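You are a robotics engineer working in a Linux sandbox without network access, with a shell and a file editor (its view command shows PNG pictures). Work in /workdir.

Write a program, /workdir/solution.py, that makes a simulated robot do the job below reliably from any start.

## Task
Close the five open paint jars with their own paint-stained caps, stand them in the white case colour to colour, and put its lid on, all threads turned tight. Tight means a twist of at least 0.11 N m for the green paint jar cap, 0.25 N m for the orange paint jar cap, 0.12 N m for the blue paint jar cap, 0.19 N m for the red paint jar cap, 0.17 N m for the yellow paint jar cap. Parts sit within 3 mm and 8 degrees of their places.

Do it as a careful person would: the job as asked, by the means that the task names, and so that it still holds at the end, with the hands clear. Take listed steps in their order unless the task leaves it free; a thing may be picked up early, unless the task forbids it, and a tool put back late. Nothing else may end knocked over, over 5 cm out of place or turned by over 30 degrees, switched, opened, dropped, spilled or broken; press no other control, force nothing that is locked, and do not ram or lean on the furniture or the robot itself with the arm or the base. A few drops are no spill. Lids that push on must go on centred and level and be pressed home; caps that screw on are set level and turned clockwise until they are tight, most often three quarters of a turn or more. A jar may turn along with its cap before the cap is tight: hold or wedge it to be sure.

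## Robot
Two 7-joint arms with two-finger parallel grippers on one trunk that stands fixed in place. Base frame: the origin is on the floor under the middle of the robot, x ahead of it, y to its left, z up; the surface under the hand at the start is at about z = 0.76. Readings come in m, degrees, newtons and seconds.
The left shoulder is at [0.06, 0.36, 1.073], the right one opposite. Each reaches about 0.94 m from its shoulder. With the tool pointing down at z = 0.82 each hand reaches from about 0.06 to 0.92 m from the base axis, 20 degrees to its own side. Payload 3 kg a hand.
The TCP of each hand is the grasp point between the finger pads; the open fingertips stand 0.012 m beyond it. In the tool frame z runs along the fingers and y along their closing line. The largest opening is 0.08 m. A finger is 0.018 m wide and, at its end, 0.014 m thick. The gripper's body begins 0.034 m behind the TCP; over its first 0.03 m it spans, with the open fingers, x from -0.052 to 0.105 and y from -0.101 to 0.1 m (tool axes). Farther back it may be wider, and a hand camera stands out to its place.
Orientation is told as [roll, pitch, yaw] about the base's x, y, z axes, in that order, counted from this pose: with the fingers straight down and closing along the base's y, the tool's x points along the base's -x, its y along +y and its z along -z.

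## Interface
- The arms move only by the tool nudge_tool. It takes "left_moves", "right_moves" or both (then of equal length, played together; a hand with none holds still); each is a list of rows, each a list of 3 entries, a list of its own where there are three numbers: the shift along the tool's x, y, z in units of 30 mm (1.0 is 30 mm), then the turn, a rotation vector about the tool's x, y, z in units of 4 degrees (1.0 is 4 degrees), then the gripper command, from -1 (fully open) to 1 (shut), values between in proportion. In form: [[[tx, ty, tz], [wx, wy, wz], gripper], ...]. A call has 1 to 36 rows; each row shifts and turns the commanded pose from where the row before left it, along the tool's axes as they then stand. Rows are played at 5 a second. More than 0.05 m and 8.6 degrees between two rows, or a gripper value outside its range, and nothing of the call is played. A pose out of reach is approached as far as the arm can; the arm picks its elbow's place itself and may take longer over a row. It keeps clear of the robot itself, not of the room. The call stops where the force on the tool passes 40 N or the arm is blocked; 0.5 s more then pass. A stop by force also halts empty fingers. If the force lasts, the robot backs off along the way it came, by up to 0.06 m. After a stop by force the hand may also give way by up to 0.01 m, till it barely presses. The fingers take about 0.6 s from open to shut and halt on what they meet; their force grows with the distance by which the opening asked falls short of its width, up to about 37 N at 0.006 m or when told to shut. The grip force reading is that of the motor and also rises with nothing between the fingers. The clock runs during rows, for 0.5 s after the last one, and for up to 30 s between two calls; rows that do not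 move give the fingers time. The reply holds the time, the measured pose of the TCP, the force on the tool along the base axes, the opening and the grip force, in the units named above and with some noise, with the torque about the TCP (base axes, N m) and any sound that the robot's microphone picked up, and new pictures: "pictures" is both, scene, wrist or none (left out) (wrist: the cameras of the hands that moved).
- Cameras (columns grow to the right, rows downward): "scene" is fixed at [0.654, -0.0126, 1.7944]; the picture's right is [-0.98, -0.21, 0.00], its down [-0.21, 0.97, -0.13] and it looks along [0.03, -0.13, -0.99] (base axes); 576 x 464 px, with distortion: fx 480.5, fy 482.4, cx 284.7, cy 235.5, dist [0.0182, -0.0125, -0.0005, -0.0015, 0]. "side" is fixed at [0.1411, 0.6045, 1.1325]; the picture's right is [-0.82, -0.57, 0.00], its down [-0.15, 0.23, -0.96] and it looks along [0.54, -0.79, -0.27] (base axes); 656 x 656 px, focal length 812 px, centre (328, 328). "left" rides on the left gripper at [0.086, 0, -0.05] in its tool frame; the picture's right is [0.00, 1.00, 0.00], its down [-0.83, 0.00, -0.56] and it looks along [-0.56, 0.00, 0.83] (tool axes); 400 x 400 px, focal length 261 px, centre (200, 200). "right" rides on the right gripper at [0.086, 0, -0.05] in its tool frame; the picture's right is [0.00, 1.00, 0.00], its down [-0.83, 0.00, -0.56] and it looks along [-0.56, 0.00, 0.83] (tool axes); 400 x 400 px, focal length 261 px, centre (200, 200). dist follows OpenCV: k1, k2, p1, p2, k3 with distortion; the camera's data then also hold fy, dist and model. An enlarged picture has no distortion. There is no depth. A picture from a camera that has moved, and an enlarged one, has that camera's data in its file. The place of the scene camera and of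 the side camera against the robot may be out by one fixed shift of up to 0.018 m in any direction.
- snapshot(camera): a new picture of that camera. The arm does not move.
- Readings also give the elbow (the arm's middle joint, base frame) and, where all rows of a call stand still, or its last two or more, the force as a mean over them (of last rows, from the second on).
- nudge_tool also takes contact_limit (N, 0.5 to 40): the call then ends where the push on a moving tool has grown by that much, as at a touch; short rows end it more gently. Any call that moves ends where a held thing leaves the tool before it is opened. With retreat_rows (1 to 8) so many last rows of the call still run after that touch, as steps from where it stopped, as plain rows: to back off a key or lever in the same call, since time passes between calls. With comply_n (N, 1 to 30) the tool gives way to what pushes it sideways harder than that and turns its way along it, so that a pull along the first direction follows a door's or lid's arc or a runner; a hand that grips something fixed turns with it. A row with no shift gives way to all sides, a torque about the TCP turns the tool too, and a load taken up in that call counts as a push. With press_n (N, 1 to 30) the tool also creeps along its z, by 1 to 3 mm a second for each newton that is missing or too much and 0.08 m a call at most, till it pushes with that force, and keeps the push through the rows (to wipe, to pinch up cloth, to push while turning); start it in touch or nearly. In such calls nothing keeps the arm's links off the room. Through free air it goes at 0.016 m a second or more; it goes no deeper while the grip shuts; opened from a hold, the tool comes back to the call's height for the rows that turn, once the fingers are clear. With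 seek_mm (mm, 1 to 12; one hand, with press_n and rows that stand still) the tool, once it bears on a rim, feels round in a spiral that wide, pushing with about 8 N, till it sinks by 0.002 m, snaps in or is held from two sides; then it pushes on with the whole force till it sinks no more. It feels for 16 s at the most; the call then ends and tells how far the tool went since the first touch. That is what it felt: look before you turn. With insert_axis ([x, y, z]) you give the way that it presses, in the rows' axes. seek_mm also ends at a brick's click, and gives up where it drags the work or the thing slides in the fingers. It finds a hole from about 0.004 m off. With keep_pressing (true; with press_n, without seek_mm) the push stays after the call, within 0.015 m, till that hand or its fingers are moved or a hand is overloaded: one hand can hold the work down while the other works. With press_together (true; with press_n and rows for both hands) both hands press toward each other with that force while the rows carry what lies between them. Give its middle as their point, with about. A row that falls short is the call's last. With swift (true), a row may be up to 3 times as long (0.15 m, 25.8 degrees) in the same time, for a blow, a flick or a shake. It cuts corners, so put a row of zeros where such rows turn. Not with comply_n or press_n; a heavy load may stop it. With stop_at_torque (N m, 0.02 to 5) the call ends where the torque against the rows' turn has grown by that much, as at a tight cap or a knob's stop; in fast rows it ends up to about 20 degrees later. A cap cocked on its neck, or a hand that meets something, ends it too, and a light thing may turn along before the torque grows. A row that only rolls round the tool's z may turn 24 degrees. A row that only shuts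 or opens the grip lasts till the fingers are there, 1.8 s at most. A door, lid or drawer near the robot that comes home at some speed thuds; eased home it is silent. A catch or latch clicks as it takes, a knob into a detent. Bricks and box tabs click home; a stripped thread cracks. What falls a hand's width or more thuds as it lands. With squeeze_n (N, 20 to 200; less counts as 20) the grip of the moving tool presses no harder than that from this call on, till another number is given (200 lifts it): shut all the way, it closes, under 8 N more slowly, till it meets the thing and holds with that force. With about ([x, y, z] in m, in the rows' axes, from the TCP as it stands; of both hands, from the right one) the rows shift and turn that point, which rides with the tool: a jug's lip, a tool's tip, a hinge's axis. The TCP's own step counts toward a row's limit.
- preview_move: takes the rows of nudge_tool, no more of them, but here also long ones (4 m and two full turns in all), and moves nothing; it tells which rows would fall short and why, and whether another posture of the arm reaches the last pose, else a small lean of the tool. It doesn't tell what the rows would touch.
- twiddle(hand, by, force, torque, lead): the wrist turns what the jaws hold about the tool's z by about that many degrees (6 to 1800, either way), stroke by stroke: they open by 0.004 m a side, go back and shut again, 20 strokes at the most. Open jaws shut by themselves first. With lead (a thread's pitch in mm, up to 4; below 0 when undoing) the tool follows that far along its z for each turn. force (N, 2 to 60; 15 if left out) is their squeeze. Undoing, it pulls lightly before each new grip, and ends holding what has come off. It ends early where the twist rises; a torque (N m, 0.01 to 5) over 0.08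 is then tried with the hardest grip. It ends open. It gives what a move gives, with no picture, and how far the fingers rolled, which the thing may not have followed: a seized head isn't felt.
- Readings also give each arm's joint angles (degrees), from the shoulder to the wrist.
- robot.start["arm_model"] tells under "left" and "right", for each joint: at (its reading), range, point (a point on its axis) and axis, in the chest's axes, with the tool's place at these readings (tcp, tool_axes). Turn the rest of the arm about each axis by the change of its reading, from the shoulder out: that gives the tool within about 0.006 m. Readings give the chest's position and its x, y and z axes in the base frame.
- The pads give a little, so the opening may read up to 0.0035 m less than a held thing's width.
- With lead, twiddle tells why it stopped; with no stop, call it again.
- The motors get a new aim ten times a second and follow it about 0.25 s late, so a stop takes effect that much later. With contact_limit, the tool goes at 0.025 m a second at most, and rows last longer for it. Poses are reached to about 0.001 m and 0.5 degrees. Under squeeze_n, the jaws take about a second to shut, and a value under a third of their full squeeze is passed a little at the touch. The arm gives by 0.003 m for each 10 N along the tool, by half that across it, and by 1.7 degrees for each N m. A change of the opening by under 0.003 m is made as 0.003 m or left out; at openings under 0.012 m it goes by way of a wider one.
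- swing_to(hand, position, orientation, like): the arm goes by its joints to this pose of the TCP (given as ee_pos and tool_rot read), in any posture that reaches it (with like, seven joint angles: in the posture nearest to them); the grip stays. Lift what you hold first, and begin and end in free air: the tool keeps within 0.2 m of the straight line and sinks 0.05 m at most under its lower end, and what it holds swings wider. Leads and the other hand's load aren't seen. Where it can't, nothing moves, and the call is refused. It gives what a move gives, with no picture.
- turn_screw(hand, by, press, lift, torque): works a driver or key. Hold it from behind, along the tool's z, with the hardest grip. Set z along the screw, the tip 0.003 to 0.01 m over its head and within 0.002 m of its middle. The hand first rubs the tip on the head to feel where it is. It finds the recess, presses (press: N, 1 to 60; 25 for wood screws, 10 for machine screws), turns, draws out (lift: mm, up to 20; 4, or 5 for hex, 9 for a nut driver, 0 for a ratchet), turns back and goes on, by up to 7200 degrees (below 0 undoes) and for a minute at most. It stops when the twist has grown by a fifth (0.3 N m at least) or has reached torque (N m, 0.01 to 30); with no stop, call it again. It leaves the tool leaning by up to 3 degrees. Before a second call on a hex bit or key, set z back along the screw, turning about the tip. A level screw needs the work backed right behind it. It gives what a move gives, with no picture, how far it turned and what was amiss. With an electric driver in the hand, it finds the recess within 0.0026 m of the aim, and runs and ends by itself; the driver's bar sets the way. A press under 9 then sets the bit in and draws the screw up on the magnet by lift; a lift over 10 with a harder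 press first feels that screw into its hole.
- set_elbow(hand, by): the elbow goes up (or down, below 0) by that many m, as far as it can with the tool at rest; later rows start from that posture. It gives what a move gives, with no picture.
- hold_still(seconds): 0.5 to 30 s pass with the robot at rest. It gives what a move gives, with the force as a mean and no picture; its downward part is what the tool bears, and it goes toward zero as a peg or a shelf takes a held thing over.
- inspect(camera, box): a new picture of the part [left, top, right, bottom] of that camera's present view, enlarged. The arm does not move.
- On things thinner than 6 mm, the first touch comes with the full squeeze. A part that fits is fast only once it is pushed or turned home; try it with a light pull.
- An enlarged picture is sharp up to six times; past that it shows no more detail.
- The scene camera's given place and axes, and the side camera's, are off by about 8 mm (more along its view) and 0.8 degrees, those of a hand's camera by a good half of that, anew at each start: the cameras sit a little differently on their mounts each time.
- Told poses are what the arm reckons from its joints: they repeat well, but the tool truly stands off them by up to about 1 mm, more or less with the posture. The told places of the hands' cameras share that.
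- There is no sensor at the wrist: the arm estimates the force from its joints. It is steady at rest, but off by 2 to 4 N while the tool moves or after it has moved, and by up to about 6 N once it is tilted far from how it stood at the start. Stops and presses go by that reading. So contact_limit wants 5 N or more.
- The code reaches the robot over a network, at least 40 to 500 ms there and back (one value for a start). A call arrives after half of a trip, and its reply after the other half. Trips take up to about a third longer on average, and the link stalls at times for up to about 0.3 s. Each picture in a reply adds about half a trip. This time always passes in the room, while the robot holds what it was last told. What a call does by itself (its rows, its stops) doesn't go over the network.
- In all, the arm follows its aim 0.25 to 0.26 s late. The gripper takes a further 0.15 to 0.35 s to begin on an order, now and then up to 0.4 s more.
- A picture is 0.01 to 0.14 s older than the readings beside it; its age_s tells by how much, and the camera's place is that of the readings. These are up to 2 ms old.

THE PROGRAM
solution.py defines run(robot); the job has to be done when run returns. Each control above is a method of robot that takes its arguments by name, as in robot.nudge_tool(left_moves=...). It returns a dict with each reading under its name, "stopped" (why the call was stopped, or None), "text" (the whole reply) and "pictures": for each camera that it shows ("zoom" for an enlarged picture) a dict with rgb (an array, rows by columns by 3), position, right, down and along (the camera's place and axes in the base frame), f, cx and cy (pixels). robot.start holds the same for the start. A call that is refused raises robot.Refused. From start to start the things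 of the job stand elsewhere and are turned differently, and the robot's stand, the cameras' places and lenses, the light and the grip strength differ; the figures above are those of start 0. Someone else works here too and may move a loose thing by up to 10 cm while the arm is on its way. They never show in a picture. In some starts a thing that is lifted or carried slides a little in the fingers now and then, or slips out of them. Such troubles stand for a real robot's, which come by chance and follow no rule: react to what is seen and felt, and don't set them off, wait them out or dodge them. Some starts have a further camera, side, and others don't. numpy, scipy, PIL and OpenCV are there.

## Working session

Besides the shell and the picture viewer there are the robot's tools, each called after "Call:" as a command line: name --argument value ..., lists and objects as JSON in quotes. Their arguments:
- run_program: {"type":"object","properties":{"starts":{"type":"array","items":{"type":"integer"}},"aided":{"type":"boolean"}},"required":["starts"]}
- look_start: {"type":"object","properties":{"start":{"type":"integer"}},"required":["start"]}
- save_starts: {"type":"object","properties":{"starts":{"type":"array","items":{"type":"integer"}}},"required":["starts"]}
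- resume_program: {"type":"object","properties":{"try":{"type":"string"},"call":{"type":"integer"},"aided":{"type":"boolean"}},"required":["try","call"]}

Start 0 reads:
time: 0.0
left_ee_pos: [0.6478, 0.2242, 1.0127]
left_tool_rot: [0.0, 0.0, -0.1]
left_wrist_force: [0.0, 0.0, 0.0]
left_wrist_torque: [0.0, 0.0, 0.0]
left_gripper_width: 0.08
left_grip_force: 0.1
left_joint angles: [8.4, 12.7, 4.9, 110.9, -1.3, 56.5, 13.8]
left_elbow: [0.2069, 0.3311, 1.3629]
right_ee_pos: [0.5449, -0.3247, 1.022]
right_tool_rot: [0.0, 0.0, 0.0]
right_wrist_force: [0.0, 0.0, 0.0]
right_wrist_torque: [0.0, 0.0, 0.0]
right_gripper_width: 0.08
right_grip_force: 0.0
right_joint angles: [0.9, -7.0, 3.3, 134.4, 0.5, 52.6, 3.8]
right_elbow: [0.103, -0.355, 1.3971]
chest position: [-0.0, -0.0001, 1.0729]
chest axes: [[1.0, 0.0, 0.0], [0.0, 1.0, 0.0], [0.0, 0.0, 1.0]]
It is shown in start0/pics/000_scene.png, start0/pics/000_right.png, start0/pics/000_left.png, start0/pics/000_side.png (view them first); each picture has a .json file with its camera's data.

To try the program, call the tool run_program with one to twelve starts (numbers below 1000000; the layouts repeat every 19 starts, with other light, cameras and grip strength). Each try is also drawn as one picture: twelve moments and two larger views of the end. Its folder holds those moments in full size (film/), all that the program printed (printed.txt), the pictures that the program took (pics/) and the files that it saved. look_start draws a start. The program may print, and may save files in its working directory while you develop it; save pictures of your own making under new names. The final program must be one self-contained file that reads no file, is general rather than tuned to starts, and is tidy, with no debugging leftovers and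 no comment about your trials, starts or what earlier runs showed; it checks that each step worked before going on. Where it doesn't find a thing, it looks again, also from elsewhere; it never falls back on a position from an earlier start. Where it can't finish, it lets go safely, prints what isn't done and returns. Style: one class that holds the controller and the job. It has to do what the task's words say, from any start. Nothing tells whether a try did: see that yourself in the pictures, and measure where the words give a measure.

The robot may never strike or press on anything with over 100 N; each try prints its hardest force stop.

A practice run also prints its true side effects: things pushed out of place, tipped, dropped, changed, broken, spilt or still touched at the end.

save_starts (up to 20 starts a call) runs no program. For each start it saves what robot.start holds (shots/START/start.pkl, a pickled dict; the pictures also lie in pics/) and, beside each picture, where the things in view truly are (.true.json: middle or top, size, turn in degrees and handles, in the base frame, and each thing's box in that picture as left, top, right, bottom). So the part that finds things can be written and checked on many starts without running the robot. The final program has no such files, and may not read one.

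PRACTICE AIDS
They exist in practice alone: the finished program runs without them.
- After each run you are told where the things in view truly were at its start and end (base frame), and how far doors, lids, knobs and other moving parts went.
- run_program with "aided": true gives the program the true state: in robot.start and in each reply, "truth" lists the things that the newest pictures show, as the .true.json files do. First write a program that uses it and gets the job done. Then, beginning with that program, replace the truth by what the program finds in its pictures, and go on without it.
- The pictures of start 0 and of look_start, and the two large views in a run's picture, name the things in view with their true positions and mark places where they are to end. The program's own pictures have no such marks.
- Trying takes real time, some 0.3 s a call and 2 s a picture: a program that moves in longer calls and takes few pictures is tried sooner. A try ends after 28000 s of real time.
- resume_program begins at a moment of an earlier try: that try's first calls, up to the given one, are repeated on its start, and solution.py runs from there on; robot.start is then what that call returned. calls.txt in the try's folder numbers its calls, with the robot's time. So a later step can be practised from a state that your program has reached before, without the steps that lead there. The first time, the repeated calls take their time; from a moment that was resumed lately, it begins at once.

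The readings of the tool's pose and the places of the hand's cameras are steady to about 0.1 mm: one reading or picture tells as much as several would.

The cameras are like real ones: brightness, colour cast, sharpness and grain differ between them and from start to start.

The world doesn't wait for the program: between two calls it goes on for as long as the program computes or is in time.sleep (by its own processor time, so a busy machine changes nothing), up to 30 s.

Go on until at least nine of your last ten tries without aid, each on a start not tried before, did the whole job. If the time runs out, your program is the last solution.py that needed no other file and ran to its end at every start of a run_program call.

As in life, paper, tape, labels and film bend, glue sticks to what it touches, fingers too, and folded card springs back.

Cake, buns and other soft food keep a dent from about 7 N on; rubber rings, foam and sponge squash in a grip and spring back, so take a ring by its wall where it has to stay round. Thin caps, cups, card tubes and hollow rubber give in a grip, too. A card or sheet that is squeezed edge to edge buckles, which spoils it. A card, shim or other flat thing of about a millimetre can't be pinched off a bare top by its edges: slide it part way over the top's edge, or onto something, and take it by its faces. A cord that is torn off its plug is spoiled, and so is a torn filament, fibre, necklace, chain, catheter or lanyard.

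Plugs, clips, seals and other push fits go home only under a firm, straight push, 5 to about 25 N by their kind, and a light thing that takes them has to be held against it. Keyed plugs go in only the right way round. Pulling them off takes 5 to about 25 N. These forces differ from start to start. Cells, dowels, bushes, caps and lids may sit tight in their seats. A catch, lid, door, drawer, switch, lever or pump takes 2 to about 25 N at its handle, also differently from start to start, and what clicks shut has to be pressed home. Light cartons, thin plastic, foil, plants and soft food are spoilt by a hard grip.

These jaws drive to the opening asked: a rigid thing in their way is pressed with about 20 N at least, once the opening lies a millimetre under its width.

```bash
cd /workdir; ls -laR . | head -50; cat start0/pics/*.json | head -200; nproc; free -g; python3 -V; python3 -c "import cv2, scipy, numpy; print(cv2.__version__, scipy.__version__, numpy.__version__)"
```

```text
.:
total 16
drwxr-xr-x  4 agent agent 4096 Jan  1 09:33 .
drwxr-xr-x 22 root  root  4096 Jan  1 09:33 ..
drwxr-xr-x  2 agent agent 4096 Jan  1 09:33 pics
drwxr-xr-x  3 agent agent 4096 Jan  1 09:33 start0

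./pics:
total 8
drwxr-xr-x 2 agent agent 4096 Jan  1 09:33 .
drwxr-xr-x 4 agent agent 4096 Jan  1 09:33 ..

./start0:
total 12
drwxr-xr-x 3 agent agent 4096 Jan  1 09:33 .
drwxr-xr-x 4 agent agent 4096 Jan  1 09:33 ..
drwxr-xr-x 2 agent agent 4096 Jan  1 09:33 pics

./start0/pics:
total 1536
drwxr-xr-x 2 agent agent   4096 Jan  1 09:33 .
drwxr-xr-x 3 agent agent   4096 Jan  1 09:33 ..
-rw-r--r-- 1 agent agent    195 Jan  1  1970 000_left.json
-rw-r--r-- 1 agent agent 193770 Jan  1  1970 000_left.png
-rw-r--r-- 1 agent agent    195 Jan  1  1970 000_right.json
-rw-r--r-- 1 agent agent 253611 Jan  1  1970 000_right.png
-rw-r--r-- 1 agent agent    279 Jan  1  1970 000_scene.json
-rw-r--r-- 1 agent agent 426325 Jan  1  1970 000_scene.png
-rw-r--r-- 1 agent agent    199 Jan  1  1970 000_side.json
-rw-r--r-- 1 agent agent 666042 Jan  1  1970 000_side.png
{"position": [0.5616, 0.2233, 1.0626], "right": [0.0007, 1.0, 0.0011], "down": [0.8269, -0.0012, 0.5622], "along": [0.5622, 0.0005, -0.8269], "f": 260.9, "cx": 200.0, "cy": 200.0, "age_s": 0.095}{"position": [0.4597, -0.3251, 1.0717], "right": [-0.0011, 1.0, 0.0005], "down": [0.8271, 0.0006, 0.5621], "along": [0.5621, 0.001, -0.8271], "f": 260.9, "cx": 200.0, "cy": 200.0, "age_s": 0.085}{"position": [0.654, -0.0126, 1.7944], "right": [-0.9767, -0.2146, 0.0], "down": [-0.2128, 0.9684, -0.1299], "along": [0.0279, -0.1269, -0.9915], "f": 480.5, "cx": 284.7, "cy": 235.5, "fy": 482.4, "dist": [0.0182, -0.0125, -0.0005, -0.0015, 0], "model": "radial", "age_s": 0.071}{"position": [0.1411, 0.6045, 1.1325], "right": [-0.8246, -0.5657, 0.0], "down": [-0.1547, 0.2255, -0.9619], "along": [0.5441, -0.7932, -0.2734], "f": 812.2, "cx": 328.0, "cy": 328.0, "age_s": 0.101}2
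               total        used        free      shared  buff/cache   available
Mem:               3           0           3           0           0           3
Swap:              0           0           0
Python 3.13.15
4.12.0 1.16.1 2.3.5
```

View /workdir/start0/pics/000_scene.png

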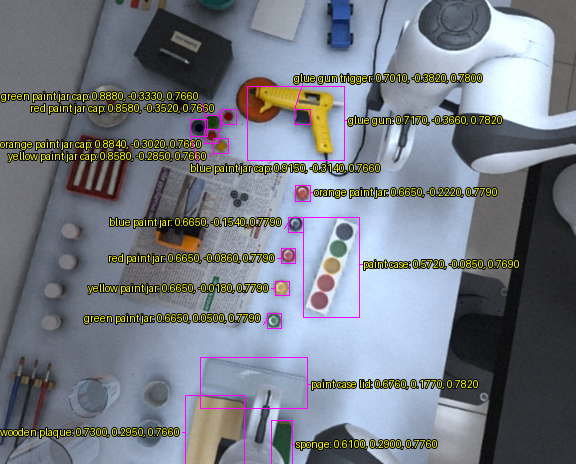

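View /workdir/start0/pics/000_side.png

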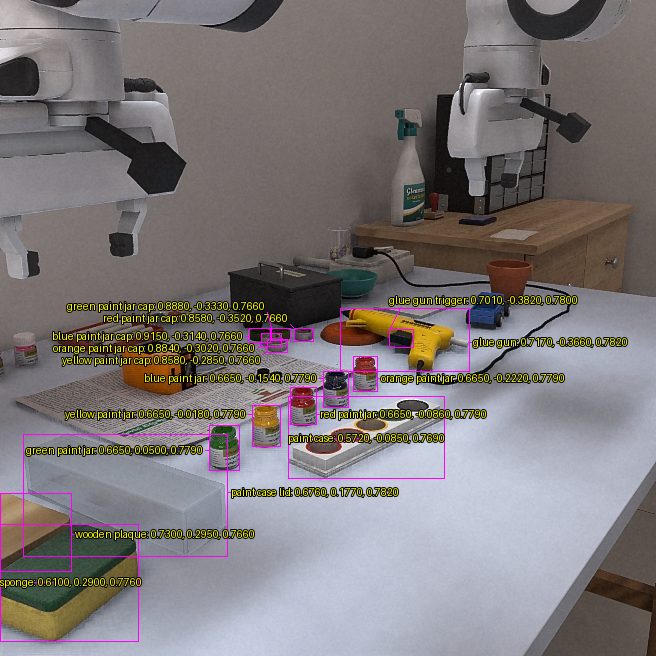

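View /workdir/start0/pics/000_left.png

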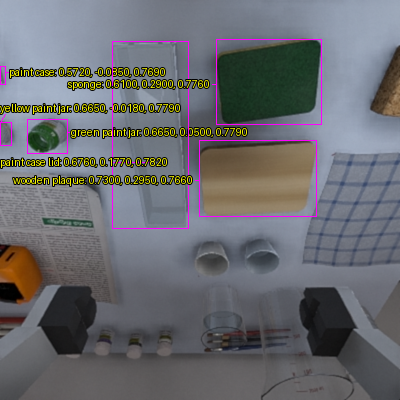

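View /workdir/start0/pics/000_right.png

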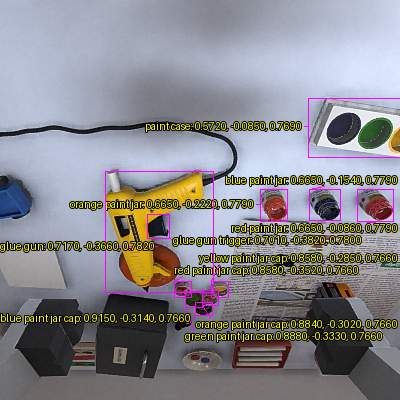

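Call:
save_starts --starts '[0,1,2,3,4,5,6,7,8,9,10,11,12,13,14,15,16,17,18]'

```text
shots/0: start.pkl, pics/000_scene.true.json, pics/000_right.true.json, pics/000_left.true.json, pics/000_side.true.json
shots/1: start.pkl, pics/000_scene.true.json, pics/000_right.true.json, pics/000_left.true.json, pics/000_side.true.json
shots/2: start.pkl, pics/000_scene.true.json, pics/000_right.true.json, pics/000_left.true.json, pics/000_side.true.json
shots/3: start.pkl, pics/000_scene.true.json, pics/000_right.true.json, pics/000_left.true.json, pics/000_side.true.json
shots/4: start.pkl, pics/000_scene.true.json, pics/000_right.true.json, pics/000_left.true.json, pics/000_side.true.json
shots/5: start.pkl, pics/000_scene.true.json, pics/000_right.true.json, pics/000_left.true.json, pics/000_side.true.json
shots/6: start.pkl, pics/000_scene.true.json, pics/000_right.true.json, pics/000_left.true.json, pics/000_side.true.json
shots/7: start.pkl, pics/000_scene.true.json, pics/000_right.true.json, pics/000_left.true.json, pics/000_side.true.json
shots/8: start.pkl, pics/000_scene.true.json, pics/000_right.true.json, pics/000_left.true.json, pics/000_side.true.json
shots/9: start.pkl, pics/000_scene.true.json, pics/000_right.true.json, pics/000_left.true.json, pics/000_side.true.json
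shots/10: start.pkl, pics/000_scene.true.json, pics/000_right.true.json, pics/000_left.true.json, pics/000_side.true.json
shots/11: start.pkl, pics/000_scene.true.json, pics/000_right.true.json, pics/000_left.true.json, pics/000_side.true.json
shots/12: start.pkl, pics/000_scene.true.json, pics/000_right.true.json, pics/000_left.true.json, pics/000_side.true.json
shots/13: start.pkl, pics/000_scene.true.json, pics/000_right.true.json, pics/000_left.true.json, pics/000_side.true.json
shots/14: start.pkl, pics/000_scene.true.json, pics/000_right.true.json, pics/000_left.true.json, pics/000_side.true.json
shots/15: start.pkl, pics/000_scene.true.json, pics/000_right.true.json, pics/000_left.true.json, pics/000_side.true.json
shots/16: start.pkl, pics/000_scene.true.json, pics/000_right.true.json, pics/000_left.true.json, pics/000_side.true.json
shots/17: start.pkl, pics/000_scene.true.json, pics/000_right.true.json, pics/000_left.true.json, pics/000_side.true.json
shots/18: start.pkl, pics/000_scene.true.json, pics/000_right.true.json, pics/000_left.true.json, pics/000_side.true.json
```

```bash
cd /workdir; ls -la shots/0 shots/0/pics; cat shots/0/pics/000_scene.true.json; echo; python3 -c "
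import pickle
d=pickle.load(open('shots/0/start.pkl','rb'))
for k,v in d.items():
    if k=='pictures':
        for c,p in v.items(): print(c,{a:(b if a!='rgb' else b.shape) for a,b in p.items()})
    else: print(k,':',v)
"
```

```text
shots/0:
total 3000
drwxr-xr-x  3 agent agent    4096 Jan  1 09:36 .
drwxr-xr-x 21 agent agent    4096 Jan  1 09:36 ..
drwxr-xr-x  2 agent agent    4096 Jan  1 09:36 pics
-rw-r--r--  1 agent agent 3057926 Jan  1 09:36 start.pkl

shots/0/pics:
total 1520
drwxr-xr-x 2 agent agent   4096 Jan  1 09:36 .
drwxr-xr-x 3 agent agent   4096 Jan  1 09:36 ..
-rw-r--r-- 1 agent agent    195 Jan  1  1970 000_left.json
-rw-r--r-- 1 agent agent 187400 Jan  1  1970 000_left.png
-rw-r--r-- 1 agent agent   2607 Jan  1  1970 000_left.true.json
-rw-r--r-- 1 agent agent    195 Jan  1  1970 000_right.json
-rw-r--r-- 1 agent agent 244507 Jan  1  1970 000_right.png
-rw-r--r-- 1 agent agent   2764 Jan  1  1970 000_right.true.json
-rw-r--r-- 1 agent agent    279 Jan  1  1970 000_scene.json
-rw-r--r-- 1 agent agent 408999 Jan  1  1970 000_scene.png
-rw-r--r-- 1 agent agent   2909 Jan  1  1970 000_scene.true.json
-rw-r--r-- 1 agent agent    199 Jan  1  1970 000_side.json
-rw-r--r-- 1 agent agent 671656 Jan  1  1970 000_side.png
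-rw-r--r-- 1 agent agent   2904 Jan  1  1970 000_side.true.json
{"time_s": 0.0, "things": [{"name": "paint case", "centre": [0.572, -0.085, 0.769], "size": [0.204, 0.053, 0.018], "yaw": -98.0, "tilt": 0, "foot_top_z": [0.76, 0.778], "box": [303, 217, 359, 317]}, {"name": "red paint jar", "centre": [0.665, -0.086, 0.779], "size": [0.03, 0.03, 0.038], "yaw": -90.0, "tilt": 0, "foot_top_z": [0.76, 0.798], "box": [281, 248, 295, 263]}, {"name": "orange paint jar", "centre": [0.665, -0.222, 0.779], "size": [0.03, 0.03, 0.038], "yaw": -90.0, "tilt": 0, "foot_top_z": [0.76, 0.798], "box": [295, 185, 310, 201]}, {"name": "yellow paint jar", "centre": [0.665, -0.018, 0.779], "size": [0.03, 0.03, 0.038], "yaw": -90.0, "tilt": 0, "foot_top_z": [0.76, 0.798], "box": [275, 281, 289, 295]}, {"name": "green paint jar", "centre": [0.665, 0.05, 0.779], "size": [0.03, 0.03, 0.038], "yaw": -90.0, "tilt": 0, "foot_top_z": [0.76, 0.798], "box": [267, 313, 281, 328]}, {"name": "blue paint jar", "centre": [0.665, -0.154, 0.779], "size": [0.03, 0.03, 0.038], "yaw": -90.0, "tilt": 0, "foot_top_z": [0.76, 0.798], "box": [288, 217, 303, 232]}, {"name": "paint case lid", "centre": [0.676, 0.177, 0.782], "size": [0.204, 0.053, 0.044], "yaw": -179.0, "tilt": 0, "foot_top_z": [0.76, 0.804], "box": [200, 357, 307, 408]}, {"name": "red paint jar cap", "centre": [0.858, -0.352, 0.766], "size": [0.03, 0.03, 0.012], "yaw": -90.0, "tilt": 180, "foot_top_z": [0.76, 0.772], "box": [221, 109, 236, 124]}, {"name": "orange paint jar cap", "centre": [0.884, -0.302, 0.766], "size": [0.03, 0.03, 0.012], "yaw": -90.0, "tilt": 180, "foot_top_z": [0.76, 0.772], "box": [204, 129, 218, 143]}, {"name": "yellow paint jar cap", "centre": [0.858, -0.285, 0.766], "size": [0.03, 0.03, 0.012], "yaw": -90.0, "tilt": 180, "foot_top_z":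 [0.76, 0.773], "box": [213, 138, 228, 153]}, {"name": "green paint jar cap", "centre": [0.888, -0.333, 0.766], "size": [0.03, 0.03, 0.012], "yaw": -90.0, "tilt": 180, "foot_top_z": [0.76, 0.772], "box": [205, 115, 220, 129]}, {"name": "blue paint jar cap", "centre": [0.915, -0.314, 0.766], "size": [0.033, 0.033, 0.012], "yaw": -90.0, "tilt": 180, "foot_top_z": [0.76, 0.772], "box": [190, 119, 207, 136]}, {"name": "sponge", "centre": [0.61, 0.29, 0.776], "corners": [[0.646, 0.25, 0.763], [0.633, 0.339, 0.763], [0.574, 0.33, 0.777], [0.587, 0.241, 0.789]], "top_z": 0.792, "box": [271, 420, 292, 470]}, {"name": "wooden plaque", "centre": [0.73, 0.295, 0.766], "size": [0.14, 0.1, 0.012], "yaw": -86.0, "tilt": 0, "foot_top_z": [0.76, 0.772], "box": [185, 395, 244, 472]}, {"name": "glue gun trigger", "centre": [0.701, -0.382, 0.78], "handles": [[0.713, -0.379, 0.782]], "moves": "slides", "axis": [-0.99, -0.13, -0.12], "now": -0.0, "shut_open": [0.0, 0.014], "box": [294, 109, 310, 124]}, {"name": "glue gun", "centre": [0.717, -0.366, 0.782], "size": [0.211, 0.144, 0.031], "yaw": 7.0, "tilt": 7, "foot_top_z": [0.753, 0.812], "box": [247, 86, 344, 160]}]}
stopped : None
text : time: 0.0
left_ee_pos: [0.6478, 0.2242, 1.0127]
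left_tool_rot: [0.0, 0.0, -0.1]
left_wrist_force: [0.0, 0.0, 0.0]
left_wrist_torque: [0.0, 0.0, 0.0]
left_gripper_width: 0.08
left_grip_force: 0.1
left_joint angles: [8.4, 12.7, 4.9, 110.9, -1.3, 56.5, 13.8]
left_elbow: [0.2069, 0.3311, 1.3629]
right_ee_pos: [0.5449, -0.3247, 1.022]
right_tool_rot: [0.0, 0.0, 0.0]
right_wrist_force: [0.0, 0.0, 0.0]
right_wrist_torque: [0.0, 0.0, 0.0]
right_gripper_width: 0.08
right_grip_force: 0.0
right_joint angles: [0.9, -7.0, 3.3, 134.4, 0.5, 52.6, 3.8]
right_elbow: [0.103, -0.355, 1.3971]
chest position: [-0.0, -0.0001, 1.0729]
chest axes: [[1.0, 0.0, 0.0], [0.0, 1.0, 0.0], [0.0, 0.0, 1.0]]
time : 0.0
left_ee_pos : [0.6478, 0.2242, 1.0127]
left_tool_rot : [0.0, 0.0, -0.1]
left_wrist_force : [0.0, 0.0, 0.0]
left_wrist_torque : [0.0, 0.0, 0.0]
left_gripper_width : 0.08
left_grip_force : 0.1
left_joint angles : [8.4, 12.7, 4.9, 110.9, -1.3, 56.5, 13.8]
left_elbow : [0.2069, 0.3311, 1.3629]
right_ee_pos : [0.5449, -0.3247, 1.022]
right_tool_rot : [0.0, 0.0, 0.0]
right_wrist_force : [0.0, 0.0, 0.0]
right_wrist_torque : [0.0, 0.0, 0.0]
right_gripper_width : 0.08
right_grip_force : 0.0
right_joint angles : [0.9, -7.0, 3.3, 134.4, 0.5, 52.6, 3.8]
right_elbow : [0.103, -0.355, 1.3971]
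chest position : [-0.0, -0.0001, 1.0729]
chest axes : [[1.0, 0.0, 0.0], [0.0, 1.0, 0.0], [0.0, 0.0, 1.0]]
scene {'position': array([ 0.654 , -0.0126,  1.7944]), 'right': array([-0.9767, -0.2146,  0.    ]), 'down': array([-0.2128,  0.9684, -0.1299]), 'along': array([ 0.0279, -0.1269, -0.9915]), 'f': 480.5, 'cx': 284.7, 'cy': 235.5, 'fy': 482.4, 'dist': array([ 0.0182, -0.0125, -0.0005, -0.0015,  0.    ]), 'model': 'radial', 'age_s': 0.071, 'rgb': (464, 576, 3)}
right {'position': array([ 0.4597, -0.3251,  1.0717]), 'right': array([-1.1e-03,  1.0e+00,  5.0e-04]), 'down': array([8.271e-01, 6.000e-04, 5.621e-01]), 'along': array([ 0.5621,  0.001 , -0.8271]), 'f': 260.9, 'cx': 200.0, 'cy': 200.0, 'age_s': 0.085, 'rgb': (400, 400, 3)}
left {'position': array([0.5616, 0.2233, 1.0626]), 'right': array([7.0e-04, 1.0e+00, 1.1e-03]), 'down': array([ 0.8269, -0.0012,  0.5622]), 'along': array([ 5.622e-01,  5.000e-04, -8.269e-01]), 'f': 260.9, 'cx': 200.0, 'cy': 200.0, 'age_s': 0.095, 'rgb': (400, 400, 3)}
side {'position': array([0.1411, 0.6045, 1.1325]), 'right': array([-0.8246, -0.5657,  0.    ]), 'down': array([-0.1547,  0.2255, -0.9619]), 'along': array([ 0.5441, -0.7932, -0.2734]), 'f': 812.2, 'cx': 328.0, 'cy': 328.0, 'age_s': 0.101, 'rgb': (656, 656, 3)}
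arm_model : {'left': {'at': [8.4, 12.71, 4.89, 110.87, -1.3, 56.48, 13.81], 'range': [[-164.0, 164.0], [-99.0, 99.0], [-164.0, 164.0], [6.0, 174.0], [-164.0, 164.0], [-33.0, 179.0], [-209.0, 119.0]], 'point': [[0.06, 0.36, 0.0], [0.06, 0.36, 0.0], [0.1288, 0.3498, 0.3083], [0.2071, 0.3312, 0.2902], [0.5625, 0.2453, 0.1468], [0.5625, 0.2453, 0.1468], [0.6479, 0.2242, 0.0398]], 'axis': [[0.0, 0.0, -1.0], [0.146, 0.9893, 0.0], [-0.2176, 0.0321, -0.9755], [0.2278, 0.9735, -0.0188], [-0.8092, 0.2, 0.5524], [0.24, 0.9708, 0.0002], [0.0002, -0.0003, 1.0]], 'slides': [False, False, False, False, False, False, False], 'tcp': [0.6479, 0.2242, -0.0602], 'tool_axes': [[-1.0, 0.0013, 0.0002], [0.0013, 1.0, 0.0003], [-0.0002, 0.0003, -1.0]]}, 'right': {'at': [0.86, -7.03, 3.27, 134.43, 0.51, 52.61, 3.77], 'range': [[-164.0, 164.0], [-99.0, 99.0], [-164.0, 164.0], [6.0, 174.0], [-164.0, 164.0], [-33.0, 179.0], [-209.0, 119.0]], 'point': [[0.06, -0.36, 0.0], [0.06, -0.36, 0.0], [0.0213, -0.3606, 0.3136], [0.103, -0.3547, 0.3237], [0.4573, -0.3304, 0.156], [0.4573, -0.3304, 0.156], [0.5451, -0.3246, 0.0489]], 'axis': [[0.0, 0.0, 1.0], [-0.015, 0.9999, 0.0], [-0.1224, -0.0018, 0.9925], [-0.0715, 0.9974, -0.007], [0.7926, 0.0526, -0.6075], [-0.0662, 0.9978, 0.0], [-0.0003, 0.0, -1.0]], 'slides': [False, False, False, False, False, False, False], 'tcp': [0.545, -0.3246, -0.0511], 'tool_axes': [[-1.0, -0.0005, 0.0003], [-0.0005, 1.0, 0.0], [-0.0003, 0.0, -1.0]]}}
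```

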